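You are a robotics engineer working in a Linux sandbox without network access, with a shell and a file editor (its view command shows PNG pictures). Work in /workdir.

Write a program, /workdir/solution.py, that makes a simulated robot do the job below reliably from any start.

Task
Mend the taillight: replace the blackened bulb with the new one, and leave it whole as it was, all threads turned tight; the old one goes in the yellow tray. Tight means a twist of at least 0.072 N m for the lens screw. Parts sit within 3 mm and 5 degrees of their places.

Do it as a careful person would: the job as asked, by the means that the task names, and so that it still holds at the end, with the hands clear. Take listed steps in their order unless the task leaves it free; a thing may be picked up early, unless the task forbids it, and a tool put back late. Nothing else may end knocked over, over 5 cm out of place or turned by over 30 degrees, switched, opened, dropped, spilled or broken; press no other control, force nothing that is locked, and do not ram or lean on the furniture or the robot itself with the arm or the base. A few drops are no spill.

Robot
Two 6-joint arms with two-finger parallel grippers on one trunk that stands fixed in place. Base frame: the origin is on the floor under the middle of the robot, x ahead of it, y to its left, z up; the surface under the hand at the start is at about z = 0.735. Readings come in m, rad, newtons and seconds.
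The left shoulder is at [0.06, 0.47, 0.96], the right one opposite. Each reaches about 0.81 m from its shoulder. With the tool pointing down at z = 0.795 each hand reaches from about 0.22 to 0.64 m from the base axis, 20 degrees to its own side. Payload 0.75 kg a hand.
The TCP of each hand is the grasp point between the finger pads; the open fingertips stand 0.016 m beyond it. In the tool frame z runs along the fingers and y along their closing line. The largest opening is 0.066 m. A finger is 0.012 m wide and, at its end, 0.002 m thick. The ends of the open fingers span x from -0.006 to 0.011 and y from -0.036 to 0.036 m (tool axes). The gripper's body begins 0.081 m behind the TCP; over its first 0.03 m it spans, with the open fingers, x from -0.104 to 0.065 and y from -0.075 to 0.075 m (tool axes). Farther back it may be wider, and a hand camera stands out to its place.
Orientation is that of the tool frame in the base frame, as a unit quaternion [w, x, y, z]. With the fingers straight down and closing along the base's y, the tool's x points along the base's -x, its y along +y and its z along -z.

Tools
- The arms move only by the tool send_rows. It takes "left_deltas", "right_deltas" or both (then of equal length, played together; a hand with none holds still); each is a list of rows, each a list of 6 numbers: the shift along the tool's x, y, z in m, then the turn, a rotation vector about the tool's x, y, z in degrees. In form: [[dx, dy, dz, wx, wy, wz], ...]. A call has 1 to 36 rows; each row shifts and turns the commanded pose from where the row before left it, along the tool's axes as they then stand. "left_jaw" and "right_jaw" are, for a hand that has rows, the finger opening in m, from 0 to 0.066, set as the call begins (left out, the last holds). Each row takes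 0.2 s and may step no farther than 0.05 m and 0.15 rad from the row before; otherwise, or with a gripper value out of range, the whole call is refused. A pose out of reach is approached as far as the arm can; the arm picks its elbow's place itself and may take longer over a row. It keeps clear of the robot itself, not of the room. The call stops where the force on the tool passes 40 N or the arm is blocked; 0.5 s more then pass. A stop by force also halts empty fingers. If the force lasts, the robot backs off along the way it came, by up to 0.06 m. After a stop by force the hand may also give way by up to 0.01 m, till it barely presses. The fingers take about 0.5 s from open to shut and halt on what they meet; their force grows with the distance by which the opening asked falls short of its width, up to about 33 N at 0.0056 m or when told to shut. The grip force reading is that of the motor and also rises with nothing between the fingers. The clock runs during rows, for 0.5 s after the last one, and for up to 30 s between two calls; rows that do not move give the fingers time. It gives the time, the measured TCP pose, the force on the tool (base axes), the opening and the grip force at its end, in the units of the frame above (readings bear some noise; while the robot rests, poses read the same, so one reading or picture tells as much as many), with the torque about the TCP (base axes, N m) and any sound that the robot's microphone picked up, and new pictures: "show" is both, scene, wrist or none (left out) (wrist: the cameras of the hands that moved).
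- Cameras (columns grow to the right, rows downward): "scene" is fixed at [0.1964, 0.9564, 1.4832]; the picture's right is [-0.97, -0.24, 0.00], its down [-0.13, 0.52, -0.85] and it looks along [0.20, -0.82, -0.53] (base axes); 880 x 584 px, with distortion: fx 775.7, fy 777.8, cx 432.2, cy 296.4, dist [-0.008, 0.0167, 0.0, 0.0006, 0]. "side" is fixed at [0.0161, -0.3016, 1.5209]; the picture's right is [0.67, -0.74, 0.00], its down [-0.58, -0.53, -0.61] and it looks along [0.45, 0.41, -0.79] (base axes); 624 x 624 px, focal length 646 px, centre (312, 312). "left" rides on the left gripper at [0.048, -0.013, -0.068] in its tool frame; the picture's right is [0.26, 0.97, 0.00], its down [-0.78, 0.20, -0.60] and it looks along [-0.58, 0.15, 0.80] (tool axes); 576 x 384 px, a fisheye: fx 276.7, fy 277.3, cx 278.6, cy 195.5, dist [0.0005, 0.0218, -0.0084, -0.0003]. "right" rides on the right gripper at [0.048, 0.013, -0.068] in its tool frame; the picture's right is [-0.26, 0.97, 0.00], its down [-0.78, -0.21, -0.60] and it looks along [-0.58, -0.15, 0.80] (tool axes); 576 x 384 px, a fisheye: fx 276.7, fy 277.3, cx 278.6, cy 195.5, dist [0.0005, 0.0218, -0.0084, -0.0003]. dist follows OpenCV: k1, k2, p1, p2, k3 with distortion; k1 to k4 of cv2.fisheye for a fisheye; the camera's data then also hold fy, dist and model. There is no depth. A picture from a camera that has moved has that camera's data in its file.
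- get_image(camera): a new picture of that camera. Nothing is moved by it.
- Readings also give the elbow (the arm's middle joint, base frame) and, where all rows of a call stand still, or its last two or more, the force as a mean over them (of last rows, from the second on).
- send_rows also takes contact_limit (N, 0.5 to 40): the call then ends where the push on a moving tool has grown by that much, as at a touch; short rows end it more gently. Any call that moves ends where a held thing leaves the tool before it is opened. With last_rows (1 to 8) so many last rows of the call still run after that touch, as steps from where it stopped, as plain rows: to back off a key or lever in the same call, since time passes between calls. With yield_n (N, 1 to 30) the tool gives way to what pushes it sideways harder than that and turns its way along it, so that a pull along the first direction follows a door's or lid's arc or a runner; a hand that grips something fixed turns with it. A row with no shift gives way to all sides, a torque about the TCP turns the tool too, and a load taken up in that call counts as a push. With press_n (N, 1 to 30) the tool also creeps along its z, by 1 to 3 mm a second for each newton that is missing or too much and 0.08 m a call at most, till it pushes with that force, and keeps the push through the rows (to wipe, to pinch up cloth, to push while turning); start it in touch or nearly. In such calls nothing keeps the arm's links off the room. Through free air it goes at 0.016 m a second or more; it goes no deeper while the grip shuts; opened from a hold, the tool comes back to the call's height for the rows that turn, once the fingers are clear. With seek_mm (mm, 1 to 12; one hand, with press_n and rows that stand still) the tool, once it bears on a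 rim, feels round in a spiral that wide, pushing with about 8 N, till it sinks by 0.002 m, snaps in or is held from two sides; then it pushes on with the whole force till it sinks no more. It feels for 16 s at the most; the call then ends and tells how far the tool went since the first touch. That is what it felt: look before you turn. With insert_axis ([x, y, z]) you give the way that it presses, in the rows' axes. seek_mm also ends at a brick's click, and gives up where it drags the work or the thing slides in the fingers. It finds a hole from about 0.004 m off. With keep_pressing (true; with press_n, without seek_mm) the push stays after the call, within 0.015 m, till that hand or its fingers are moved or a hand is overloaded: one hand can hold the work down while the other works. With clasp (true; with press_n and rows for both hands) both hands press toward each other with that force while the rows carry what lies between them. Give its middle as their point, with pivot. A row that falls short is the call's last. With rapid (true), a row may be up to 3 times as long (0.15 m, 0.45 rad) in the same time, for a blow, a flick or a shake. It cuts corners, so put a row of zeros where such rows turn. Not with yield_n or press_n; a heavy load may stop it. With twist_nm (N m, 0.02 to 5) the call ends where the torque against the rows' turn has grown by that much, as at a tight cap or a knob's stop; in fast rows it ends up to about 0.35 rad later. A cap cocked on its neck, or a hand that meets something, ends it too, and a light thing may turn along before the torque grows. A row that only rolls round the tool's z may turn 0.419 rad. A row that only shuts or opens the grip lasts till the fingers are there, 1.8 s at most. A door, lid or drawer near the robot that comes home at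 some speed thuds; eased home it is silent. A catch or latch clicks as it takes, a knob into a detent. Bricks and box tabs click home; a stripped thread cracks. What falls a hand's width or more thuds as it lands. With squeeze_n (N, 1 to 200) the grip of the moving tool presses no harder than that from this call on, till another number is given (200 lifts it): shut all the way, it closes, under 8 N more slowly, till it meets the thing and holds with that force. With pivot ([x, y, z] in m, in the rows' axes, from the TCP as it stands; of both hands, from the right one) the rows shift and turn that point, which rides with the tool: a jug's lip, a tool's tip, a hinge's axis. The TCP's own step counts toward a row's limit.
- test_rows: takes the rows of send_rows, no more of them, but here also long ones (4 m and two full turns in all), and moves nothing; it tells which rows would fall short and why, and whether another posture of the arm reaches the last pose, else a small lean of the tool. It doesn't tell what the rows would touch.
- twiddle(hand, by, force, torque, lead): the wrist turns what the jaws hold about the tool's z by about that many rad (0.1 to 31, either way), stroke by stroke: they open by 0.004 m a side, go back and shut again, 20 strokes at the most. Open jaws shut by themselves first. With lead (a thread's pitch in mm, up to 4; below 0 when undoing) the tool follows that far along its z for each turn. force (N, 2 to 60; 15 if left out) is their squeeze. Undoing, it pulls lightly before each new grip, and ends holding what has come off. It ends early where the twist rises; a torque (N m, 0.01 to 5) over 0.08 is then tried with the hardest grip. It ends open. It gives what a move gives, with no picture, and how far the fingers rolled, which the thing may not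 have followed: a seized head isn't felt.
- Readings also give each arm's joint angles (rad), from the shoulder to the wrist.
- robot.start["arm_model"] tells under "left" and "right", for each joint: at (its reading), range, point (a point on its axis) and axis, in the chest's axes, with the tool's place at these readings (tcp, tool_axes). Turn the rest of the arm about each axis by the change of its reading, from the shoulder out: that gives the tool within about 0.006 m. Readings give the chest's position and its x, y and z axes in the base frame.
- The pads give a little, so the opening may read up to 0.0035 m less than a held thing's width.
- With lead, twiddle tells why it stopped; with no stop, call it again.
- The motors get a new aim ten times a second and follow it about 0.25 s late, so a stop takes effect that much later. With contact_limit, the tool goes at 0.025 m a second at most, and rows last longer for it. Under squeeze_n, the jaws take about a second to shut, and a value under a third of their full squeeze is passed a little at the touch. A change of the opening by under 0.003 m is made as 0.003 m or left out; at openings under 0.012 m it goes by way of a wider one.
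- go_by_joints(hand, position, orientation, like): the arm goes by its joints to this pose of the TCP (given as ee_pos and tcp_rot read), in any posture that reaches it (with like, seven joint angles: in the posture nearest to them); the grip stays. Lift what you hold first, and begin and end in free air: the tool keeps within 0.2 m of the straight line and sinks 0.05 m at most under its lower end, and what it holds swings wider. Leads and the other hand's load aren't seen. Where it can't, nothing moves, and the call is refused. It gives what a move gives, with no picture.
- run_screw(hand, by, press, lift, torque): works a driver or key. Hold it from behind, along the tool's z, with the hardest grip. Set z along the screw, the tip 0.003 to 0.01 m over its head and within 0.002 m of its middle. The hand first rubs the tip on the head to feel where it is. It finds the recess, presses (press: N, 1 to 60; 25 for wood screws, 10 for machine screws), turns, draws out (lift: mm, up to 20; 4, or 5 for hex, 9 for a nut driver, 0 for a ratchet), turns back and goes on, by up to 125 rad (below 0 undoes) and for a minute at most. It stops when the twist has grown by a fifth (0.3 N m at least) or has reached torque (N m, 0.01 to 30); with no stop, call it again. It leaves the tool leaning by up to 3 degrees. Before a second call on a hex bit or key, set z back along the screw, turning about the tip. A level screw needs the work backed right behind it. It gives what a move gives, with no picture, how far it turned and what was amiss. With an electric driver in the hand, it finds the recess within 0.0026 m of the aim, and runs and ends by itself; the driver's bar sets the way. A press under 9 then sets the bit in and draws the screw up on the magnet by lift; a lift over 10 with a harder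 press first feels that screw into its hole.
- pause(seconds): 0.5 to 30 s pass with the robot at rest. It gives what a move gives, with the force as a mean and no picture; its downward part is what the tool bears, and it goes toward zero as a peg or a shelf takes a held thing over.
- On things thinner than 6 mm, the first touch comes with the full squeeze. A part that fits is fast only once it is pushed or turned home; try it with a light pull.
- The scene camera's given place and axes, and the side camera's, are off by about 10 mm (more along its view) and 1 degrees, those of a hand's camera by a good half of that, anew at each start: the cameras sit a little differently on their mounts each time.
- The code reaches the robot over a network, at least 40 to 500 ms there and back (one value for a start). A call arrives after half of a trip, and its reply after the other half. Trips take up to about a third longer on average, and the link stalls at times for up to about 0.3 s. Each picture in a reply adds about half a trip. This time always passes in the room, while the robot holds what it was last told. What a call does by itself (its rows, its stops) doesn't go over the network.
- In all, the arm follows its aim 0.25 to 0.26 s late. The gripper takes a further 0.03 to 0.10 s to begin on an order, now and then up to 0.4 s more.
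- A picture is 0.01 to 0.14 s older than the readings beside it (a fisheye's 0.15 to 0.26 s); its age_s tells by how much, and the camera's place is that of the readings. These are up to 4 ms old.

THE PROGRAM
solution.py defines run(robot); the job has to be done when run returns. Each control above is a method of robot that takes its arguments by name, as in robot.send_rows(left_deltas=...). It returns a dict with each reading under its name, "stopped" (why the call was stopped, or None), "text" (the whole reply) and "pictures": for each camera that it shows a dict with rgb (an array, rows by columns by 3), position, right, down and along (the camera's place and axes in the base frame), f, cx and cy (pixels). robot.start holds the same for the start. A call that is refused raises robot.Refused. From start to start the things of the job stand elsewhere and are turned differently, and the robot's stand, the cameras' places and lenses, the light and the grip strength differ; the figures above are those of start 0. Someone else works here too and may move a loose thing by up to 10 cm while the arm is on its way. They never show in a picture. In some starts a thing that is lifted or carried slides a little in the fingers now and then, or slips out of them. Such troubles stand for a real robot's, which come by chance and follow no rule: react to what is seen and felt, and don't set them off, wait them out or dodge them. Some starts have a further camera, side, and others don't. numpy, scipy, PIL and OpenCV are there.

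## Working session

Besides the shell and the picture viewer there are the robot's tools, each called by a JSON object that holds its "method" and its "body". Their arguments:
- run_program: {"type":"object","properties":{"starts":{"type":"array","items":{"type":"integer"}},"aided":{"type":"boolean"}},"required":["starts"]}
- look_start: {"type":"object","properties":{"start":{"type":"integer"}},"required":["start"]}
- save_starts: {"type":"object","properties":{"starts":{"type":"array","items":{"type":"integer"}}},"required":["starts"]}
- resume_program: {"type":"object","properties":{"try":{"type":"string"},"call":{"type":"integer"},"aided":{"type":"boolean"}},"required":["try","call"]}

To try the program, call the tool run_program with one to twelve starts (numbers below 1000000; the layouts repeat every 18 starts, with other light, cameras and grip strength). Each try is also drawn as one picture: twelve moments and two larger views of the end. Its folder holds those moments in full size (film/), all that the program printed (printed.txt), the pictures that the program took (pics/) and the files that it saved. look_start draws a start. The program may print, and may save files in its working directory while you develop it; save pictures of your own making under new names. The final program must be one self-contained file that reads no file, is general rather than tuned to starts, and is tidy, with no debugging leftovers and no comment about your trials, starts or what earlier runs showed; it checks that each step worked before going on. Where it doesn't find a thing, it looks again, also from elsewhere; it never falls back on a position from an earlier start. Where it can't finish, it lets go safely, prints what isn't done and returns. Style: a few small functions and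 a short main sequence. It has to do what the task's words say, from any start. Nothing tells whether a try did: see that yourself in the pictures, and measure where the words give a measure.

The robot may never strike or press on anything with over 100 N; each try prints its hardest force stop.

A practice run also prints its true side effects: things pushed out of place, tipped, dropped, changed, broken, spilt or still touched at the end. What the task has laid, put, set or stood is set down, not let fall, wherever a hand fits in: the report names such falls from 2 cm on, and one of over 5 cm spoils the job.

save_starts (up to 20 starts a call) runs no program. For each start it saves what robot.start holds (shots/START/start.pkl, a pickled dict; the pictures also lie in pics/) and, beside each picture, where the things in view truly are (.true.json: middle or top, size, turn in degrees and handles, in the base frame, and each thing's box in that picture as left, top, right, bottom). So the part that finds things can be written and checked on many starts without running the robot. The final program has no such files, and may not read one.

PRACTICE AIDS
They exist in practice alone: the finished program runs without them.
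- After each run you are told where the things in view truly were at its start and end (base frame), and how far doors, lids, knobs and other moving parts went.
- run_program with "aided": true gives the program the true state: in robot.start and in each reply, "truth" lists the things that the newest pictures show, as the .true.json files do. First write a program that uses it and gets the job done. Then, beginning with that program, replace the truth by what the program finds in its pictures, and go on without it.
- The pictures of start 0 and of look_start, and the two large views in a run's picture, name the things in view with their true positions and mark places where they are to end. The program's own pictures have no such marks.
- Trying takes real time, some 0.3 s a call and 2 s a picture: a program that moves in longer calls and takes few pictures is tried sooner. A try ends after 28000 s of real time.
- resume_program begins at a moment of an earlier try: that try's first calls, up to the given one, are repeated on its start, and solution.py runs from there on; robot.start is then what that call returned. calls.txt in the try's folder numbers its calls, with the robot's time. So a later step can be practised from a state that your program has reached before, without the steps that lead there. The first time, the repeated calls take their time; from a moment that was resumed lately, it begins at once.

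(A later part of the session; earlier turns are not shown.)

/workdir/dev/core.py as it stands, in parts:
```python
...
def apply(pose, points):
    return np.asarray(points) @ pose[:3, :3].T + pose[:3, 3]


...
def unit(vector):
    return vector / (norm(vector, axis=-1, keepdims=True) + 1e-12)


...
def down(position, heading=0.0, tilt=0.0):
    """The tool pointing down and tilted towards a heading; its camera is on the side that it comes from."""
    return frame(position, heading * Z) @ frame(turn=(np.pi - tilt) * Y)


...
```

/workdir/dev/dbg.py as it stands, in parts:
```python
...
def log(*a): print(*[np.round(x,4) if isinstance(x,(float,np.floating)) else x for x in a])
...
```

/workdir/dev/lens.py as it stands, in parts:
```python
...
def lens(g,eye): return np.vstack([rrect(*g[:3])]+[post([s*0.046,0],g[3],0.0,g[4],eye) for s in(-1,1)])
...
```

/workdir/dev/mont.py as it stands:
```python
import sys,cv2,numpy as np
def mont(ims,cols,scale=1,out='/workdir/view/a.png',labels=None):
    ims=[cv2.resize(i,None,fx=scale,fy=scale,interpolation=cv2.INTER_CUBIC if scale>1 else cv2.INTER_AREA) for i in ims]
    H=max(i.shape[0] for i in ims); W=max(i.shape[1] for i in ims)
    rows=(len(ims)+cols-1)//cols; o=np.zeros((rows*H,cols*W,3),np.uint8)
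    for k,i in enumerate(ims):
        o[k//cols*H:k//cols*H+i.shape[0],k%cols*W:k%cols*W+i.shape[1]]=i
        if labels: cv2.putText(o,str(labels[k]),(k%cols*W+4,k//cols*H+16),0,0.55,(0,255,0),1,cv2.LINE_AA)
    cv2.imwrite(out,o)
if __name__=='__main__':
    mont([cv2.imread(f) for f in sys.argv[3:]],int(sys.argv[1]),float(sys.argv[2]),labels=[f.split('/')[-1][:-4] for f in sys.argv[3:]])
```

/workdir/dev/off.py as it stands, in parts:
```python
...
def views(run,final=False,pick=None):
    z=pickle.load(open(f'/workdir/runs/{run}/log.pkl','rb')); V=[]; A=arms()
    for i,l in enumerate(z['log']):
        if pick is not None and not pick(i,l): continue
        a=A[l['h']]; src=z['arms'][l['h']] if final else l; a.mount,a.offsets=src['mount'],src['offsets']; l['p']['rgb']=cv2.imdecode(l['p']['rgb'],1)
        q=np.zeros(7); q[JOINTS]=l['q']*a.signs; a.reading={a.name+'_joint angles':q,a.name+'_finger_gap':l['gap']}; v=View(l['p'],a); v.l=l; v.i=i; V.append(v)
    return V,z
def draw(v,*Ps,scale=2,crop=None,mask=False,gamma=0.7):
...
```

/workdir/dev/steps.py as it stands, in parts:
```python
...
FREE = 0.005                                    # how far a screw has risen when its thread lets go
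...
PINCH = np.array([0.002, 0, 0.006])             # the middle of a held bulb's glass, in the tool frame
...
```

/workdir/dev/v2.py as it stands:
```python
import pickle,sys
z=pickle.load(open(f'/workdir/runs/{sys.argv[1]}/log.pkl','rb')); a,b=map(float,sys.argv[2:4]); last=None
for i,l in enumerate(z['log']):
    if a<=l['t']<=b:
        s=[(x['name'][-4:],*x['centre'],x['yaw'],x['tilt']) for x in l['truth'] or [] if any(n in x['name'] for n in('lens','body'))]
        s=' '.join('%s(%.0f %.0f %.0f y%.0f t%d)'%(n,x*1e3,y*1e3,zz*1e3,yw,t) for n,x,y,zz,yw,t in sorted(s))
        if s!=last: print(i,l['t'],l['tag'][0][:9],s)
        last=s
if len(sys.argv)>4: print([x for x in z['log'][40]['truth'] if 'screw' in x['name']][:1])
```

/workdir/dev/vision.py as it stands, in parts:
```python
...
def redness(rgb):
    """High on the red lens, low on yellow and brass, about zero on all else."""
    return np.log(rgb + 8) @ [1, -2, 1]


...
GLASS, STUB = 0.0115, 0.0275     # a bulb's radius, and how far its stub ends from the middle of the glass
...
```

View /workdir/view/a.png

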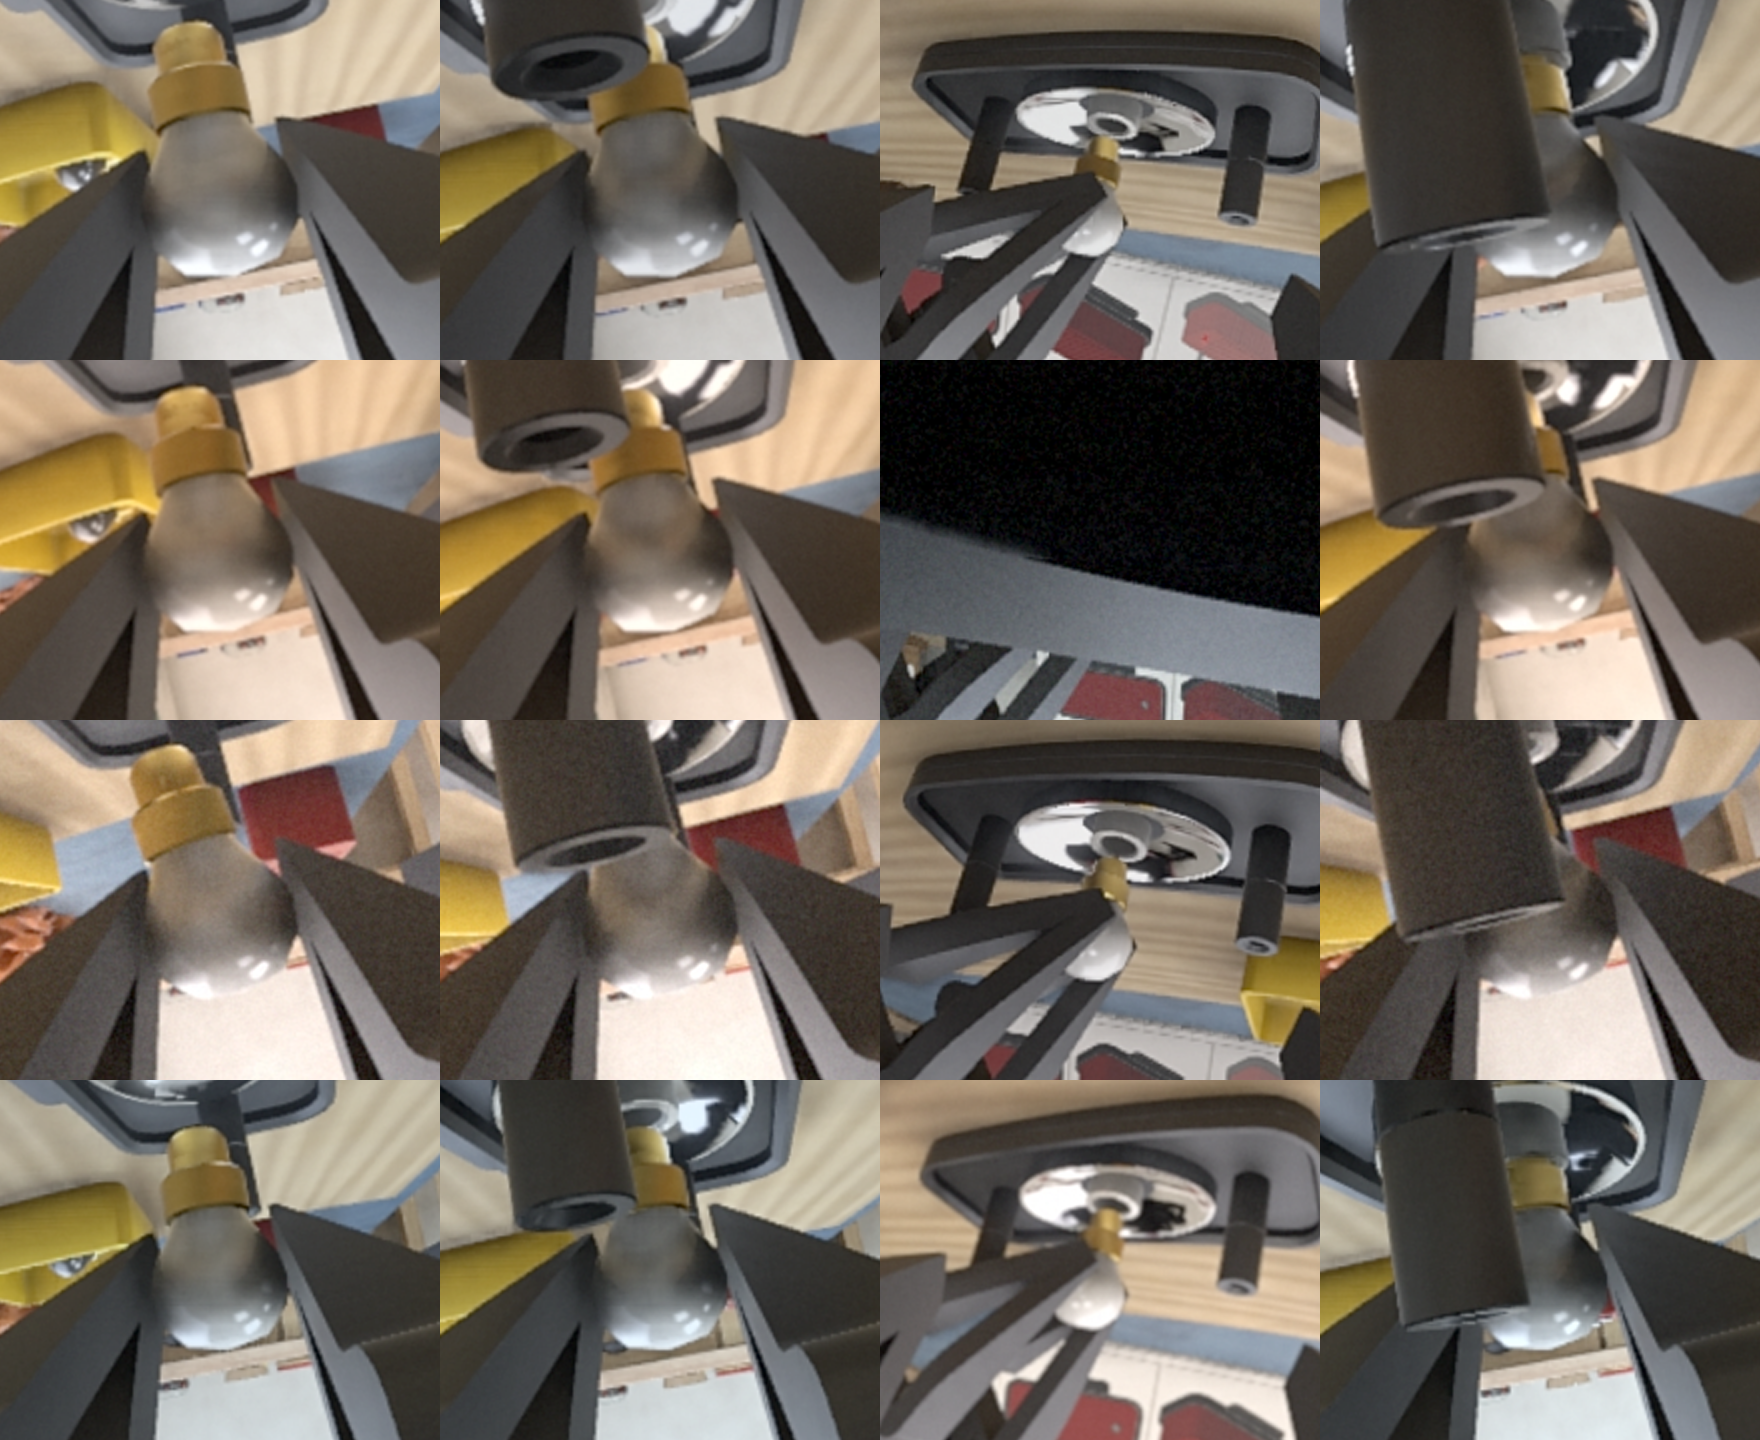

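```bash
cd /workdir/dev; for s in 108 100 109; do echo $s; sed -n '/== fit_bulb/,/== put_on/p' ../runs/051_start$s/printed.txt | cut -c1-170 | head -24; done;  sed -n '/== fit_bulb/,/== put_on/p' ../runs/051_start103/printed.txt | cut -c1-170 | sed -n 15,24p
```

```text
108
== fit_bulb 808.3
body right 0.6743 [0.3573 0.0271 0.7939] 90.485 [ 0.2015 -0.385 ]
socket [0.9238 0.7961]
bulb [ 0.3512 -0.1566  0.7551] 0.2439 [0.7251 0.7571 0.7844] [-0.5447  0.8137 -0.2029] 0.8297
grasp 0 0.9
down [0.4484 0.515  1.0843]
take right 0.0216
  high 871.1 est [-0.4 -0.8 31.6] F [-2.7 -1.4 -0.7] 0.0216 ([0.354, 0.026, 0.804], -90.0, 0) ([0.36, 0.028, 0.767], 90.0)
  over 874.9 est [ 0.2 -0.2 13.2] F [-0.1 -0.6  0. ] 0.0216 ([0.355, 0.027, 0.786], -91.0, 1) ([0.36, 0.028, 0.767], 90.0)
  down 883.8 est [-0.   0.6  0.8] F [1.  1.9 6. ] 0.0216 ([0.354, 0.028, 0.774], -91.0, 0) ([0.361, 0.028, 0.767], 90.0)
[ 885.7 heard: snap ]
  10 885.7 est [ 0.4  0.4 -0.2] F [ 0.3  0.7 15.9] 0.0216 ([0.354, 0.028, 0.773], -91.0, 0) ([0.361, 0.028, 0.767], 90.0)
  17 887.4 est [ 0.3  0.5 -0.7] F [ 0.8  4.1 28. ] 0.0216 ([0.354, 0.028, 0.773], -91.0, 0) ([0.361, 0.028, 0.767], 90.0)
  24 889.2 est [ -2.5  -7.8 -16.8] F [ 1.4  3.7 32.7] 0.0176 ([0.351, 0.022, 0.773], -91.0, 0) ([0.358, 0.022, 0.767], 91.0)
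  let go 897.5 est [-2.8 -8.6 42.1] F [-1.5 -0.6 -0.5] 0.0334 ([0.352, 0.022, 0.773], -91.0, 0) ([0.358, 0.022, 0.767], 90.0)
body right 0.8355 [0.3548 0.0213 0.7945] 90.4641 [0.5235 0.0025]
socket [-0.0916 -0.0896]
== put_on_lens 914.0
100
== fit_bulb 789.1
body right 0.8393 [0.297  0.0524 0.7941] 89.6178 [-0.0388 -0.2769]
socket [0.6989 0.6157]
bulb [ 0.3126 -0.1179  0.7563] 0.5756 [0.6739 0.716  0.7934] [ 0.7033 -0.6877 -0.1798] 0.8212
grasp 0 0.9
down [-0.2225  0.2387  0.4897]
take right 0.0216
  high 849.5 est [ 0.8 -0.  32.3] F [ 0.1  0.6 -0.5] 0.0216 ([0.295, 0.051, 0.806], -91.0, 2) ([0.3, 0.05, 0.767], 89.0)
  over 853.0 est [ 0.2 -0.4 11.8] F [-1.9 -2.1 -0.8] 0.0216 ([0.294, 0.051, 0.786], -91.0, 2) ([0.3, 0.05, 0.767], 89.0)
  down 861.5 est [2.6 3.1 6.6] F [1.1 1.4 9.7] 0.0216 ([0.296, 0.055, 0.781], -91.0, 3) ([0.3, 0.051, 0.767], 89.0)
  over 872.2 est [-1.   0.4 10.7] F [ 0.8  0.  -1.9] 0.0216 ([0.292, 0.052, 0.784], -91.0, 2) ([0.3, 0.051, 0.767], 89.0)
  down 876.8 est [1.7 5.5 7.5] F [2.3 3.3 8.5] 0.0216 ([0.296, 0.057, 0.781], -91.0, 3) ([0.3, 0.052, 0.767], 89.0)
  over 880.0 est [-0.4 -0.9 12.8] F [ 1.   1.9 -0.5] 0.0216 ([0.292, 0.05, 0.785], -91.0, 2) ([0.298, 0.05, 0.767], 89.0)
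  down 884.7 est [0.6 2.1 7.3] F [1.8 1.5 7.3] 0.0216 ([0.294, 0.053, 0.78], -91.0, 3) ([0.299, 0.051, 0.767], 89.0)
  over 891.1 est [ 1.  -0.3 11.1] F [ 0.2  0.7 -1.7] 0.0216 ([0.295, 0.051, 0.785], -91.0, 2) ([0.299, 0.051, 0.767], 89.0)
  down 895.8 est [2.6 3.1 7.3] F [0.4 2.1 9.6] 0.0216 ([0.297, 0.054, 0.781], -91.0, 2) ([0.299, 0.052, 0.767], 89.0)
  over 900.4 est [-1.7  0.2 12.1] F [ 1.7  2.  -1.8] 0.0216 ([0.292, 0.051, 0.786], -91.0, 2) ([0.299, 0.05, 0.767], 89.0)
  down 905.1 est [-0.4 -1.2 -0.1] F [0.3 1.  5.8] 0.0216 ([0.293, 0.05, 0.774], -91.0, 1) ([0.3, 0.051, 0.767], 89.0)
  10 906.8 est [-0.8 -1.4 -0.3] F [ 0.5  2.1 13.9] 0.0216 ([0.293, 0.05, 0.773], -91.0, 1) ([0.299, 0.05, 0.767], 89.0)
[ 908.3 heard: snap ]
  17 908.3 est [-0.8 -1.3 -0.9] F [ 0.9  4.6 25.4] 0.0216 ([0.293, 0.05, 0.773], -91.0, 1) ([0.299, 0.05, 0.767], 89.0)
  24 909.9 est [ -2.6  -8.8 -13.8] F [ 0.   3.8 31.5] 0.0184 ([0.291, 0.044, 0.773], -91.0, 0) ([0.298, 0.044, 0.767], 89.0)
  let go 918.2 est [-2.2 -8.4 46.8] F [ 2.1  4.1 -1. ] 0.0344 ([0.291, 0.044, 0.773], -91.0, 0) ([0.298, 0.044, 0.767], 89.0)
body right 0.5574 [0.295  0.0467 0.794 ] 89.9683 [-0.1974  0.1414]
109
== fit_bulb 708.2
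body right 0.8497 [0.3505 0.0527 0.7944] 98.869 [ 0.0202 -0.1128]
socket [0.9493 0.7436]
bulb [ 0.3519 -0.1527  0.7555] 0.796 [0.7142 0.7962 0.7841] [ 0.2306  0.9585 -0.1678] 0.8044
grasp 0 0.9
down [-0.0986  1.1303  2.2425]
take right 0.0214
  high 771.9 est [ 0.6 -0.8 30.5] F [ 0.   0.3 -0.6] 0.0217 ([0.348, 0.049, 0.803], -81.0, 3) ([0.353, 0.052, 0.767], 98.0)
  over 774.8 est [-0.1 -0.6 10.4] F [ 0.5  0.8 -0.1] 0.0217 ([0.347, 0.05, 0.784], -81.0, 3) ([0.353, 0.052, 0.767], 98.0)
  down 782.4 est [-0.2 -0.6  0.1] F [0.7 1.  6.4] 0.0217 ([0.348, 0.05, 0.774], -81.0, 3) ([0.354, 0.052, 0.767], 98.0)
  10 783.7 est [ 0.6 -0.6 -0.5] F [ 2.2  1.9 17.2] 0.0217 ([0.348, 0.05, 0.773], -82.0, 3) ([0.354, 0.052, 0.767], 98.0)
[ 785.0 heard: snap ]
  17 785.0 est [ 0.2 -0.3 -0.9] F [-1.2  0.6 29. ] 0.0217 ([0.348, 0.05, 0.773], -81.0, 1) ([0.354, 0.051, 0.767], 98.0)
fit_bulb: the right arm stopped: stopped in row 3 (right hand): the force on the tool passed its limit at 42 N (the readings are from after the stop); the commanded pose 
== fit_bulb 797.6
body right 0.8274 [0.3507 0.0515 0.7938] 99.3694 [-0.1022 -0.4435]
socket [ 0.0191 -0.0734]
== put_on_lens 807.1
  over 860.5 est [ 1.8  0.1 12.6] F [ 1.   1.3 -1.9] 0.0216 ([0.356, 0.088, 0.785], -86.0, 7) ([0.357, 0.088, 0.767], 90.0)
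  down 864.7 est [3.1 2.9 8.3] F [0.7 0.1 8. ] 0.0216 ([0.357, 0.091, 0.781], -86.0, 8) ([0.358, 0.089, 0.767], 90.0)
  over 869.1 est [-2.1  0.6 12.4] F [ 1.6  2.3 -2. ] 0.0216 ([0.351, 0.089, 0.785], -86.0, 7) ([0.357, 0.087, 0.767], 90.0)
  down 873.4 est [-1.2  2.8  7.8] F [-0.8  0.4  7.6] 0.0216 ([0.353, 0.091, 0.781], -86.0, 8) ([0.358, 0.088, 0.767], 90.0)
  10 875.0 est [-1.3  2.9  7.8] F [ 0.5  1.1 17.2] 0.0216 ([0.353, 0.091, 0.781], -86.0, 8) ([0.358, 0.088, 0.767], 90.0)
  17 876.5 est [-3.9  3.   5.3] F [-1.5  0.  30.7] 0.0213 ([0.351, 0.091, 0.78], -86.0, 13) ([0.358, 0.088, 0.767], 90.0)
  let go 884.0 est [-4.5  3.4 66.3] F [ 2.1  1.9 -2.1] 0.0372 ([0.336, 0.097, 0.761], 16.0, 78) ([0.358, 0.089, 0.767], 90.0)
body right 0.7825 [0.3463 0.0884 0.7939] 92.0359 [-0.5999 -0.2395]
socket [0.7492 0.6731]
fit_bulb: the new bulb is not in the socket
```

```bash
cd /workdir/dev; cut -c1-200 ../runs/051_start105/printed.txt | grep -v "^lens\|^pre\|^take\|^set\|^calib\|^align"; ls ../runs | grep -E "^04[7-9]"; cut -c1-250 ../runs/049*/printed.txt | head -40
```

```text
== get_ready 0.0
spot [ 0.32  -0.046] -90.0
== carry 111.6
== undo_screw 160.1
head [ 1.4522 -0.429  -0.6915] 0.1408 [0.6468 0.6557 0.5404] (0.787, 0)
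.................head [-0.2029  1.1103  3.3484] 0.1229 [0.6422 0.5934 0.5187] (0.792, -59)
== carry 329.2
carry: the left arm stopped: stopped in row 6 (left hand): the held thing left the tool; the commanded pose is now the measured one
== carry 364.9
== undo_screw 411.5
head [ 0.4319 -0.4468 -1.0329] 0.3113 [0.7151 0.6781 0.526 ] (0.787, 0)
.................head [1.6664 1.1501 3.6469] 0.1531 [0.6186 0.6244 0.5761] (0.792, -70)
== take_off_lens 583.9
== take_off_lens 638.8
== carry 711.7
== undo_screw 771.6
head [-0.1003 -0.2059  2.6488] 0.0852 [0.7202 0.6843 0.4719] (0.792, -34)
!head [ 5.9387 -2.0872  4.1605] 0.5868 [0.5993 0.5993 0.6217] (0.792, -51)
.....head [ 0.0704 -0.6012  3.7481] 0.1756 [0.6838 0.645  0.5158] (0.792, -32)
== take_off_lens 894.3
== carry 964.6
== undo_screw 1025.2
head [ 1.4598 -0.6324  4.1448] 0.06 [0.6095 0.6138 0.5296] (0.792, -23)
!head [-2.9509  2.6935  3.9788] 0.0715 [0.6717 0.6675 0.4761] (0.792, -34)
.....head [-0.7731 -0.4888  2.7441] 0.2928 [0.6696 0.6157 0.5043] (0.792, -48)
== take_off_lens 1143.8
TROUBLE the lens does not come off
047_start1
047_start17
047_start6
047_start7
048_start1
048_start13
048_start6
048_start9
049_start7
resumed 664.1 664.1
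head [1.5091 0.5521 3.9537] 0.0879 [0.7051 0.6148 0.5522]
ecc 0.0015
0 [-0.4  0.7  9.2] [-5.7 -5.4 10.2] 0.0078 0.0 lag 0 Mz 0.03 (([0.319, 0.085, 0.792], 40.0, 0), 91.0) stopped in row 8 (left hand): the held
1 [ 2.1 -0.3 10.7] [-1.7  0.7 10.2] 0.0078 0.0078 lag -15 Mz -0.09 (([0.325, 0.082, 0.792], 40.0, 0), 90.0) 
2 [0.1 0.3 9.9] [-0.9 -0.4  9.9] 0.0078 0.0078 lag -20 Mz -0.10 (([0.323, 0.083, 0.792], 40.0, 0), 90.0) 
head [0.2636 1.6668 3.0056] 0.2581 [0.6762 0.626  0.5407]
ecc 0.0
0 [-1.8  0.4 10.1] [-6.6 -4.  10.6] 0.0078 0.0 lag 0 Mz 0.03 (([0.324, 0.084, 0.792], 36.0, 0), 90.0) stopped in row 7 (left hand): the held
1 [-0.8 -2.4 12.5] [-0.2 -2.  12.4] 0.0 0.0 lag -8 Mz 0.02 (([0.329, 0.082, 0.792], 38.0, 0), 89.0) 
2 [-0.9 -4.2 11.4] [-0.6 -0.4 12.5] 0.0051 0.0 lag 0 Mz -0.02 (([0.33, 0.081, 0.792], 37.0, 0), 88.0) stopped in row 4 (left hand): the held
head [ 8.498  -0.9622  4.1197] 0.2005 [0.5523 0.5281 0.617 ]
ecc 0.003
0 [1.4 0.7 9.4] [-4.8 -2.2  9.9] 0.0078 0.0 lag 0 Mz 0.04 (([0.327, 0.084, 0.792], 28.0, 0), 89.0) stopped in row 8 (left hand): the held
1 [ 1.1  6.3 10.5] [-4.1  1.  11.8] 0.0 0.0 lag -10 Mz -0.01 (([0.327, 0.084, 0.792], 32.0, 0), 88.0) 
2 [0.6 1.9 9.6] [-0.6  2.7 10.1] 0.0078 0.0 lag 0 Mz 0.01 (([0.322, 0.085, 0.792], 29.0, 0), 90.0) stopped in row 5 (left hand): the held
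head [-2.7809  5.3097  4.4185] 0.1147 [0.703  0.6818 0.5155]
0 [ 1.4 -0.2  9.1] [-1.   1.5  9.6] 0.0078 0.0078 lag 9 Mz 0.08 (([0.316, 0.089, 0.792], -121.0, 0), 90.0) 
1 [ 1.2 -1.1  9.1] [-0.9  0.3  9.6] 0.0078 0.0078 lag 18 Mz 0.08 (([0.318, 0.088, 0.791], 87.0, 0), 90.0) 
2 [-0.3 -0.2  9.2] [-0.7  0.1  9.2] 0.0078 0.0078 lag 13 Mz 0.08 (([0.318, 0.088, 0.791], -65.0, 0), 90.0) 
3 [ 0.7 -0.9  8.7] [-1.5  1.2  8.7] 0.0078 0.0078 lag 18 Mz 0.10 (([0.318, 0.088, 0.791], 144.0, 0), 90.0) 
4 [ 0.3 -0.3  9.2] [-1.   0.5  9.2] 0.0078 0.0078 lag 15 Mz 0.09 (([0.318, 0.088, 0.79], -10.0, 0), 90.0) 
5 [ 1.  -0.8  8.7] [-0.8 -0.1  9.2] 0.0078 0.0078 lag 16 Mz 0.07 (([0.318, 0.089, 0.79], -161.0, 0), 91.0) 
6 [ 0.6 -0.   9.6] [-1.5  1.2  8.7] 0.0078 0.0082 lag 16 Mz 0.04 (([0.317, 0.089, 0.79], 46.0, 0), 91.0) 
7 [ 1.6 -1.   8.9] [-2.3  1.2  9.1] 0.0078 0.0078 lag 11 Mz 0.04 (([0.316, 0.089, 0.789], -108.0, 0), 91.0) 
8 [ 1.4 -0.2  9.1] [-2.   1.1  9.6] 0.0078 0.0078 lag 15 Mz 0.08 (([0.316, 0.089, 0.789], 97.0, 0), 91.0) 
9 [-0.4 -0.7  9.2] [-0.7  0.4  9.2] 0.0078 0.0078 lag 9 Mz 0.08 (([0.318, 0.088, 0.788], -57.0, 0), 90.0) 
10 [ 0.8 -1.4  8.7] [-1.4  1.2  8.7] 0.0078 0.0078 lag 13 Mz 0.03 (([0.317, 0.088, 0.788], 150.0, 0), 90.0) 
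11 [ 1.7 -0.6  8.9] [-1.9  1.1  9.1] 0.0078 0.0078 lag 11 Mz 0.06 (([0.316, 0.089, 0.788], -3.0, 0), 91.0) 
12 [ 0.3 -0.9  9.1] [-1.5  0.2  9.1] 0.0078 0.0078 lag 11 Mz 0.07 (([0.318, 0.088, 0.787], -154.0, 0), 90.0) 
head [-2.9052  6.2841 -1.4111] 0.1793 [0.7353 0.6846 0.506 ]
0 [ 2.  -0.1 14.9] [-0.9  2.3 15.4] 0.0078 0.0078 lag 10 Mz 0.02 (([0.315, 0.09, 0.787], 54.0, 0), 91.0) 
1 [ 0.9 -0.  14.7] [-1.3  2.6 14.9] 0.0078 0.0078 lag 10 Mz 0.02 (([0.313, 0.09, 0.787], 11.0, 0), 91.0) 
2 [ 1.1  0.5 15.1] [-0.9  3.3 15.6] 0.0078 0.0078 lag 17 Mz 0.06 (([0.313, 0.09, 0.787], 8.0, 0), 91.0) 
3 [ 1.2  0.1 14.9] [-1.6  3.7 14.9] 0.0078 0.0078 lag 25 Mz 0.12 (([0.313, 0.09, 0.787], 6.0, 0), 91.0) 
4 [-0.4  0.5 15. ] [-0.4  2.1 15. ] 0.0078 0.0078 lag 18 Mz 0.09 (([0.316, 0.089, 0.787], 4.0, 0), 91.0) 
5 [ 0.2 -1.1 15.1] [-1.4  2.6 15.6] 0.0078 0.0078 lag 15 Mz 0.06 (([0.314, 0.09, 0.787], 3.0, 0), 91.0) 
6 [ 0.9  0.5 14.9] [-1.5  2.9 15.4] 0.0078 0.0078 lag 18 Mz 0.09 (([0.314, 0.09, 0.787], 1.0, 0), 91.0) 
7 [ 0.3  0.1 14.5] [-1.1  1.7 14.5] 0.0078 0.0078 lag 15 Mz 0.09 (([0.315, 0.089, 0.787], 0.0, 0), 91.0) 
8 [ 1.3 -0.9 14. ] [-0.9  2.7 14.5] 0.0078 0.0078 lag 13 Mz 0.06 (([0.314, 0.09, 0.787], -1.0, 0), 91.0) 
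```

```bash
cd /workdir/dev; for s in 108 100 103 109; do echo $s; cut -c1-200 ../runs/051_start$s/printed.txt | grep -E "head|== (undo|tight)|^[.tS!]" | sed 's/\[[^]]*\]//2' | cut -c1-130; done
```

```text
108
take right 0.0552
== undo_screw 181.4
take right 0.055
head [-0.4842 -0.4056 -0.8383] 0.1348  (0.787, 0)
.................head [ 0.1702 -2.1364  3.4742] 0.4571  (0.792, 61)
take left 0.0552
== undo_screw 431.0
take right 0.055
head [ 0.5967  0.5995 -1.9164] 0.3701  (0.787, 0)
.................head [ 1.5845 -2.5591  2.9592] 0.284  (0.792, 47)
take left 0.0552
take left 0.0216
tray [0.443  0.1715 0.749 ] (array(), np.True_)
take right 0.0216
take left 0.0552
== tighten_screw 986.9
take right 0.055
head [-0.5496  1.095   3.0243] 0.2666  (0.792, 29)
ttttShead [-0.8588 -0.2853  1.9183] 0.351  (0.79, 88)
ttttttttttShead [-1.1803  1.4581 -0.8529] 0.6004  (0.787, 7)
.4 S3 .4 !3 head [ 0.948   0.9737 -1.3958] 0.3898  (0.787, 3)
.1 S0 .-3 S-3 .-5 == carry 1292.1
take left 0.0552
== tighten_screw 1353.9
take right 0.055
head [0.4982 0.6587 3.8246] 0.1766  (0.792, 62)
tShead [-1.3309  1.0805  3.0129] 0.0907  (0.791, -137)
tttShead [-1.1294  0.9718  2.1109] 0.465  (0.79, 41)
tttttttttShead [-0.736   1.1457 -1.367 ] 0.4536  (0.787, 57)
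.38 S36 .30 S28 .28 == carry 1633.0
take right 0.0552
100
take right 0.0553
== undo_screw 176.1
take right 0.0552
head [-0.6489 -0.6366 -0.0732] 0.2274  (0.787, 0)
.................head [ 1.1678 -0.1539  5.1781] 0.1817  (0.792, 33)
take left 0.0553
== undo_screw 418.1
take right 0.0552
head [-1.4712  0.4287 -0.1686] 0.3876  (0.787, 0)
.................head [ 1.138  -0.9063  4.6991] 0.4039  (0.792, 33)
take left 0.0553
take left 0.0216
tray [0.3796 0.2041 0.749 ] (array(), np.True_)
take right 0.0216
take left 0.0553
== tighten_screw 1007.6
take right 0.0552
head [-0.8202  0.3349  4.477 ] 0.1584  (0.792, 34)
tShead [0.629  0.7795 4.5854] 0.7615  (0.791, -157)
tttttttttttttttShead [-1.2822  3.5911  0.0176] 0.0638  (0.787, 22)
.19 S17 .15 S11 .10 == carry 1265.6
take left 0.0553
== tighten_screw 1320.8
take right 0.0552
head [-1.0522 -0.4133  4.2313] 0.1261  (0.792, 39)
ttShead [-0.1804  1.2845  4.3117] 0.2126  (0.791, -36)
ttShead [-1.0506  1.0792  3.3882] 0.3715  (0.79, -88)
tttttttttShead [-0.6717  2.3947  0.0313] 0.2107  (0.787, 18)
.13 S12 .1 t-2 .-3 head [-0.854   0.617  -0.0036] 0.6024  (0.787, -3)
.-4 S-5 .-6 t-8 .-9 == carry 1638.8
take right 0.0553
103
take left 0.0554
== undo_screw 164.8
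take right 0.0554
head [ 1.0409  1.7441 -1.9376] 0.0563  (0.787, 0)
................head [ 0.5781 -1.9634  2.5783] 0.2373  (0.792, 0)
take left 0.0551
== undo_screw 388.3
take right 0.0554
head [ 1.5051  1.1416 -1.1046] 0.2448  (0.787, 1)
................head [-0.1305 -1.9322  3.6233] 0.2191  (0.792, 4)
take left 0.0554
take left 0.0216
tray [0.464  0.1831 0.749 ] (array(), np.False_)
tray [0.4497 0.1965 0.749 ] (array(), np.False_)
take right 0.0216
take left 0.0554
== tighten_screw 1008.0
take right 0.0554
head [1.7381 1.1302 3.0581] 0.0548  (0.792, 4)
ttttttttttttttttShead [-5.1109  2.3595 -1.4783] 0.2027  (0.787, -46)
.-47 S-47 .-49 S-49 .-51 == carry 1236.4
take left 0.0554
== tighten_screw 1292.2
take right 0.0554
head [1.5316 0.9573 2.9902] 0.2059  (0.792, 17)
ttttttttttttttttShead [-2.3975 -0.784  -1.5179] 0.1329  (0.787, -24)
.-25 S-26 tighten_screw: the left arm stopped: stopped in row 3 (left hand): the held thing left the tool; the commanded pose is n
== tighten_screw 1510.5
take right 0.0554
head [ 0.5478  1.2492 -1.4975] 0.2232  (0.787, -26)
.-28 S-29 !-58 head [-0.3349  0.5246 -2.1307] 0.2015  (0.787, -57)
.-58 t-59 .-59 t-60 .-60 head [-3.5939  0.9563 -1.49  ] 0.1354  (0.787, -60)
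.-60 S-59 .-59 tighten_screw: the left arm stopped: stopped in row 3 (left hand): the force on the tool passed its limit at 40 N (
109
take left 0.0552
== undo_screw 151.8
take right 0.0552
head [ 0.292   0.2696 -1.8979] 0.4308  (0.787, 0)
.................head [ 2.6238 -0.0739  3.1576] 0.4399  (0.792, -50)
take left 0.0552
== undo_screw 371.2
take right 0.0552
head [ 1.1533  0.3903 -0.6921] 0.1651  (0.787, 0)
.................head [1.5349 0.5086 3.3117] 0.2155  (0.792, -56)
take left 0.0552
take left 0.0217
tray [0.4235 0.2233 0.749 ] (array(), np.True_)
take right 0.0214
take left 0.0552
== tighten_screw 887.3
take right 0.0552
head [0.5186 0.4685 3.3257] 0.2558  (0.792, -149)
Shead [-0.8553  1.7699  3.6955] 0.1649  (0.792, 124)
Shead [-4.2078  2.5374  2.6768] 0.0782  (0.791, -12)
Shead [-3.7345  2.9378  2.314 ] 0.5377  (0.791, -131)
Shead [-4.2066  2.0055  2.2375] 0.0303  (0.791, 96)
Shead [-3.0212  2.2186  1.7917] 0.3356  (0.79, -19)
Shead [-3.6894  2.6742  1.6663] 0.2149  (0.79, -149)
tttShead [-0.8143  2.2378  0.6382] 0.1981  (0.789, -2)
.-60 t-120 .-178 t125 .67 head [-0.6796 -0.0076  1.3391] 0.1727  (0.788, 68)
ttttShead [ 0.1692  1.8218 -1.3604] 0.2657  (0.787, -135)
.-155 S-156 .-166 S-169 .-173 == carry 1276.2
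take left 0.0552
== tighten_screw 1341.0
take right 0.0552
head [ 1.4453 -0.5174  2.7011] 0.1714  (0.792, -36)
Shead [-3.835   2.8228  3.4599] 0.0445  (0.791, -165)
Shead [-0.1362  0.4014  3.5449] 0.1345  (0.791, 147)
Shead [-2.3156  1.4404  2.9269] 0.2012  (0.791, 50)
Shead [-2.2002  1.69    3.314 ] 0.2949  (0.791, -32)
Shead [-1.8702  1.2041  2.7589] 0.1361  (0.791, -93)
Shead [-2.8306  1.3023  2.2346] 0.1581  (0.791, 156)
Shead [-1.0235  1.2678  1.9117] 0.3029  (0.79, 85)
tttttttttttt!head [ 5.4345 -0.5877 -2.4761] 0.326  (0.787, -74)
.-75 S-77 !-76 head [ 0.0138  0.8685 -1.4963] 0.149  (0.787, -76)
.-77 S-77 .-78 S-80 .-81 == carry 1733.2
take left 0.0552
```

```bash
cd /workdir/dev; python3 v2.py 051_start105 150 1300 | cut -c1-190; grep -n "heard" ../runs/051_start105/printed.txt; grep -E "^(lens|take|set|pre|==)" ../runs/051_start105/printed.txt | sed -n '22,60p' | cut -c1-110
```

```text
35 156.9 look_at body(313 -46 767 y-90 t0) crew(320 -92 787 y-90 t0) crew(320 0 787 y-90 t0) lens(320 -46 773 y-90 t0)
40 191.1 find_head body(314 -45 767 y-90 t0) crew(320 -92 787 y-90 t0) crew(320 0 787 y-90 t0) lens(320 -46 773 y-90 t0)
43 317.0 find_head body(314 -45 767 y-91 t0) crew(320 -91 787 y-91 t0) crew(321 1 792 y-150 t0) lens(320 -45 773 y-91 t0)
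46 338.4 look_at body(313 -45 767 y-90 t0) crew(320 -91 787 y-90 t0) crew(320 1 792 y-150 t0) lens(320 -45 773 y-90 t0)
49 368.9 look_at body(313 -45 767 y-90 t0) crew(320 -91 787 y-90 t0) crew(320 1 792 y-142 t0) lens(320 -45 773 y-90 t0)
52 408.4 look_at body(326 -44 767 y90 t0) crew(320 -90 792 y38 t0) crew(320 2 787 y90 t0) lens(320 -44 773 y90 t0)
57 445.2 find_head body(326 -43 767 y90 t0) crew(320 -89 792 y38 t0) crew(320 3 787 y90 t0) lens(320 -43 773 y90 t0)
60 571.5 find_head body(328 -42 767 y89 t0) crew(320 -88 792 y37 t0) crew(322 4 792 y19 t0) lens(321 -43 773 y89 t0)
63 593.8 look_at body(327 -43 767 y89 t0) crew(320 -88 792 y37 t0) crew(322 4 792 y19 t0) lens(321 -43 774 y89 t0)
73 644.0 look_at body(327 -41 767 y89 t0) crew(320 -87 792 y55 t0) crew(324 3 792 y62 t3) lens(322 -41 776 y88 t2)
80 708.6 look_at body(346 379 757 y90 t0) crew(339 333 782 y56 t0) crew(339 425 782 y67 t0) lens(340 379 764 y90 t0)
85 766.9 look_at body(314 -42 767 y-92 t0) crew(319 -88 792 y-115 t0) crew(322 4 792 y-126 t0) lens(321 -42 774 y-92 t0)
90 802.2 find_head body(315 -42 767 y-91 t0) crew(320 -88 792 y-114 t0) crew(322 4 792 y-125 t0) lens(321 -42 773 y-91 t0)
93 831.5 find_head body(320 -43 767 y-93 t0) crew(324 -90 792 y-116 t0) crew(329 2 792 y-144 t0) lens(326 -43 774 y-93 t0)
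96 881.6 find_head body(320 -44 767 y-93 t0) crew(324 -90 792 y-116 t0) crew(329 2 792 y-125 t0) lens(326 -44 774 y-93 t0)
99 903.9 look_at body(318 -40 767 y-93 t0) crew(322 -86 792 y-116 t0) crew(326 5 792 y-124 t0) lens(324 -41 774 y-93 t0)
106 961.5 look_at body(333 377 757 y-90 t0) crew(339 423 782 y-123 t0) crew(340 331 782 y-113 t0) lens(340 377 764 y-90 t0)
111 1020.4 look_at body(327 -40 767 y90 t0) crew(321 -86 792 y57 t0) crew(321 6 792 y67 t0) lens(321 -40 774 y90 t0)
116 1056.0 find_head body(327 -40 767 y90 t0) crew(320 -86 792 y57 t0) crew(321 6 792 y67 t0) lens(321 -40 773 y90 t0)
117 1058.4 find_head body(327 -40 767 y90 t0) crew(321 -86 792 y57 t0) crew(321 6 792 y67 t0) lens(321 -40 773 y90 t0)
119 1080.5 find_head body(325 -37 767 y90 t0) crew(318 9 792 y56 t0) crew(319 -83 792 y57 t0) lens(319 -38 774 y90 t0)
122 1131.5 find_head body(324 -38 767 y90 t0) crew(318 -84 792 y57 t0) crew(318 8 792 y42 t0) lens(318 -38 774 y90 t0)
125 1153.4 look_at body(324 -36 767 y90 t0) crew(317 10 792 y41 t0) crew(318 -82 792 y57 t0) lens(317 -36 774 y90 t0)
132 1212.5 look_at body(311 386 757 y89 t0) crew(305 340 782 y38 t5) crew(306 431 790 y-70 t25) lens(309 386 767 y88 t7)
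== undo_screw 411.5
lens right 0.8333 [ 0.3192 -0.0445  0.7936] 90.1787 [-0.5144  0.0434]
pre right 0.8864 [ 0.343   0.4165 -1.377 ] -0.5631
take right 0.0551
== take_off_lens 583.9
lens left 0.5733 [ 0.3212 -0.044   0.794 ] 88.6243 [ 0.4807 -0.2768]
lens left 0.8054 [ 0.3209 -0.0429  0.7933] -91.8141 [0.1346 1.626 ]
pre left 1.0 [-0.27   -0.3533 -0.5621] 0.4441
take left 0.0553
take_off_lens: the left arm stopped: stopped in row 7 (left hand): the held thing left the tool; the commanded
== take_off_lens 638.8
lens left 0.731 [ 0.3215 -0.0424  0.7968] 88.437 [ 3.5251 -1.5558]
pre left 1.0 [-0.2031 -1.0263 -1.1158] -0.1086
take left 0.0555
set [ 2.2667 -0.803   4.5708] 0.0553
lens left 0.8889 [0.3404 0.3777 0.7848] -90.0066 [1.4625 0.3094]
== carry 711.7
lens left 0.7055 [0.339  0.3797 0.7876] 87.1561 [0.2527 6.1962]
pre left 0.75 [ 3.7846  2.5885 -4.9669] 5.6866
take left 0.0555
set [-0.2639 -1.6181  2.6576] 0.0555
lens left 0.8511 [ 0.3205 -0.0429  0.7933] -91.5275 [0.3355 0.8676]
== undo_screw 771.6
lens right 0.7564 [ 0.3203 -0.043   0.7937] -91.4488 [-0.7168 -0.2277]
pre right 0.8409 [-0.0151  0.6944 -1.2353] -0.6517
take right 0.0553
== take_off_lens 894.3
lens left 0.619 [ 0.3233 -0.0413  0.7941] -93.0458 [ 1.9993 -0.0313]
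pre left 1.0 [-0.1371 -0.4965 -1.1916] 0.0142
take left 0.0553
set [ 1.8599 -0.5913  3.5606] 0.0553
lens left 0.931 [0.341  0.3754 0.7846] -89.6785 [0.9922 0.2363]
== carry 964.6
lens left 0.9524 [0.3408 0.3754 0.7846] -89.8486 [0.7572 0.454 ]
pre left 0.625 [-2.8189  6.7185 -3.8893] 0.0969
take left 0.0553
set [ 1.2199 -1.4507  5.3495] 0.0553
lens left 0.8511 [ 0.3206 -0.0408  0.7934] 90.0787 [0.3843 0.7232]
== undo_screw 1025.2
```

```bash
cd /workdir/dev; cat > q2.py <<'E'
import pickle,numpy as np,sys
for run in sys.argv[1:]:
    z=pickle.load(open(f'/workdir/runs/{run}/log.pkl','rb')); L=[l for l in z['log'] if l['tag'][0]=='find_head' and 'undo_screw' in l['tag']]
    S=z['states']; T=sorted(S)
    for k in range(0,len(L)-3,3):
        t0,t1=L[k+2]['t'],L[k+3]['t']
        if t1-t0>150 or not t1-t0>20: continue
        w=np.array([S[t]['arms']['left']['aim'][5] for t in T if t0<t<t1-5]); sh=np.array([S[t]['arms']['left']['shut'] for t in T if t0<t<t1-5])
        d=np.diff(w)[sh[1:]]; d=d[d<-0.5]
        print(run,round(t0),len(d),np.degrees(d.mean()).round(1),np.degrees(d.sum()).round(0),(-np.degrees(d.sum())+180)%360-180)
E
python3 q2.py 051_start{108,100,103,109,105}; cut -c1-200 ../runs/047_start7/printed.txt | sed -n '/== undo/,$p' | head -60
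```

```text
051_start108 224 17 -153.4 -2608.0 87.82072756675325
051_start108 364 1 -179.7 -180.0 179.6564363140276
051_start108 472 17 -152.1 -2585.0 65.43030576445426
051_start100 219 17 -152.4 -2591.0 70.68736178331528
051_start100 353 1 -181.8 -182.0 -178.15122107694924
051_start100 458 17 -151.2 -2570.0 49.92427921986382
051_start103 200 16 -159.3 -2549.0 28.950507243900574
051_start103 326 1 -179.1 -179.0 179.07808216926753
051_start103 426 16 -159.2 -2548.0 27.55929459597064
051_start109 187 17 -147.4 -2505.0 -14.574864406291908
051_start109 314 1 -182.3 -182.0 -177.66442988521175
051_start109 407 17 -147.1 -2500.0 -19.95336461817942
051_start105 196 17 -146.2 -2486.0 -34.40970904190999
051_start105 322 1 -179.9 -180.0 179.87840768447052
051_start105 450 17 -146.4 -2488.0 -31.840771772127027
051_start105 807 1 -120.8 -121.0 120.76189235401921
051_start105 836 5 -148.3 -742.0 21.652176971643485
051_start105 1085 5 -145.9 -729.0 9.318362881589678
== undo_screw 170.1
lens right 0.8039 [0.3194 0.0339 0.7938] -89.6739 [ 0.4762 -1.0082]
take right 0.0551
head [ 1.5573  0.75   -0.8096] 0.2659 [0.6571 0.6082 0.5188]
(7.8 10 -0.02) (7.8 5 0.01) (7.8 16 -0.03) (7.8 12 0.02) (7.8 12 -0.03) (7.8 14 -0.06) (7.8 9 -0.02) (7.8 16 -0.01) (7.8 9 0.04) (7.8 12 0.02) (7.8 10 -0.04) (7.8 9 -0.01) (7.8 9 0.01) (7.8 7 0.06) (7
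(7.8 9 0.02) (7.8 10 -0.01) (7.8 12 -0.04) (7.8 9 0.01) (7.8 10 -0.01) (7.8 9 0.01) (7.8 9 0.02) == carry 389.1
lens left 0.7208 [0.3203 0.034  0.7934] -89.2585 [ 0.0987 -0.0188]
take left 0.0551
set [-0.1178  0.1671  0.4814] 0.0551
lens left 0.8543 [0.32   0.036  0.7943] 90.2 [ 0.567  -0.0158]
== undo_screw 440.2
lens right 0.8947 [0.3194 0.0358 0.7948] 90.0119 [ 1.2561 -0.0248]
take right 0.0551
head [ 1.0725  0.1211 -1.4088] 0.2476 [0.6877 0.6513 0.5786]
(7.8 7 0.02) (7.8 10 -0.06) (7.8 9 0.00) (7.8 7 0.00) (7.8 3 0.05) (7.8 10 -0.05) (7.8 9 -0.02) (7.8 10 -0.06) (7.8 7 0.03) (7.8 5 -0.03) (7.8 7 -0.06) (7.8 10 -0.03) (7.8 9 -0.05) (7.8 5 -0.03) (7.8 
(7.8 5 0.01) undo_screw: the left arm stopped: stopped in row 12 (left hand): the held thing left the tool; the commanded pose is now the measured one
== undo_screw 641.5
lens right 0.9085 [0.3193 0.0346 0.7944] 89.6712 [ 1.132  -0.1934]
take right 0.0551
head [1.1176 0.8486 3.4862] 0.1445 [0.6936 0.612  0.5403]
undo_screw: the left arm stopped: stopped in row 11 (left hand): the held thing left the tool; the commanded pose is now the measured one
TROUBLE undo_screw
```

```bash
cd /workdir/dev
cat > q3.py <<'E'
from off import *
PROF=[(0.0115,0.0),(0.0072,0.0125),(0.0072,0.0195),(0.0050,0.0195),(0.005,0.026),(0.003,0.0275)]
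ims=[]
for s in (108,100,103,109):
    V,z=views(f'051_start{s}',pick=lambda i,l:l['tag'][0]=='fit_bulb'); v=V[0]
    b=down(apply(v.tool,PINCH)); eye=apply(inv(b),v.camera[:3,3]); n=unit(np.cross(Z,eye)); print(eye)
    P=[apply(b,[k*r*n+h*Z for r,h in PROF for k in(-1,1)]), apply(b,[GLASS*(np.cos(a)*n+np.sin(a)*Z) for a in np.arange(0,6.28,0.2)]),apply(b,[h*Z for h in np.arange(0,0.031,0.005)])]
    ims.append(draw(v,*P,scale=5,crop=(apply(b,0.008*Z),(640,800))))
    r=np.clip(128-200*redness(v.rgb),0,255).astype(np.uint8); v.l['p']['rgb']=np.dstack([r]*3); ims.append(draw(v,scale=5,crop=(apply(b,0.008*Z),(640,800)),gamma=1))
mont(ims,4,0.75)
E
python3 q3.py
```

```text
[ 0.009  -0.0826 -0.011 ]
[ 0.0134 -0.0853 -0.0098]
[ 0.0041 -0.0848 -0.0039]
[ 0.0008 -0.094  -0.0121]
```

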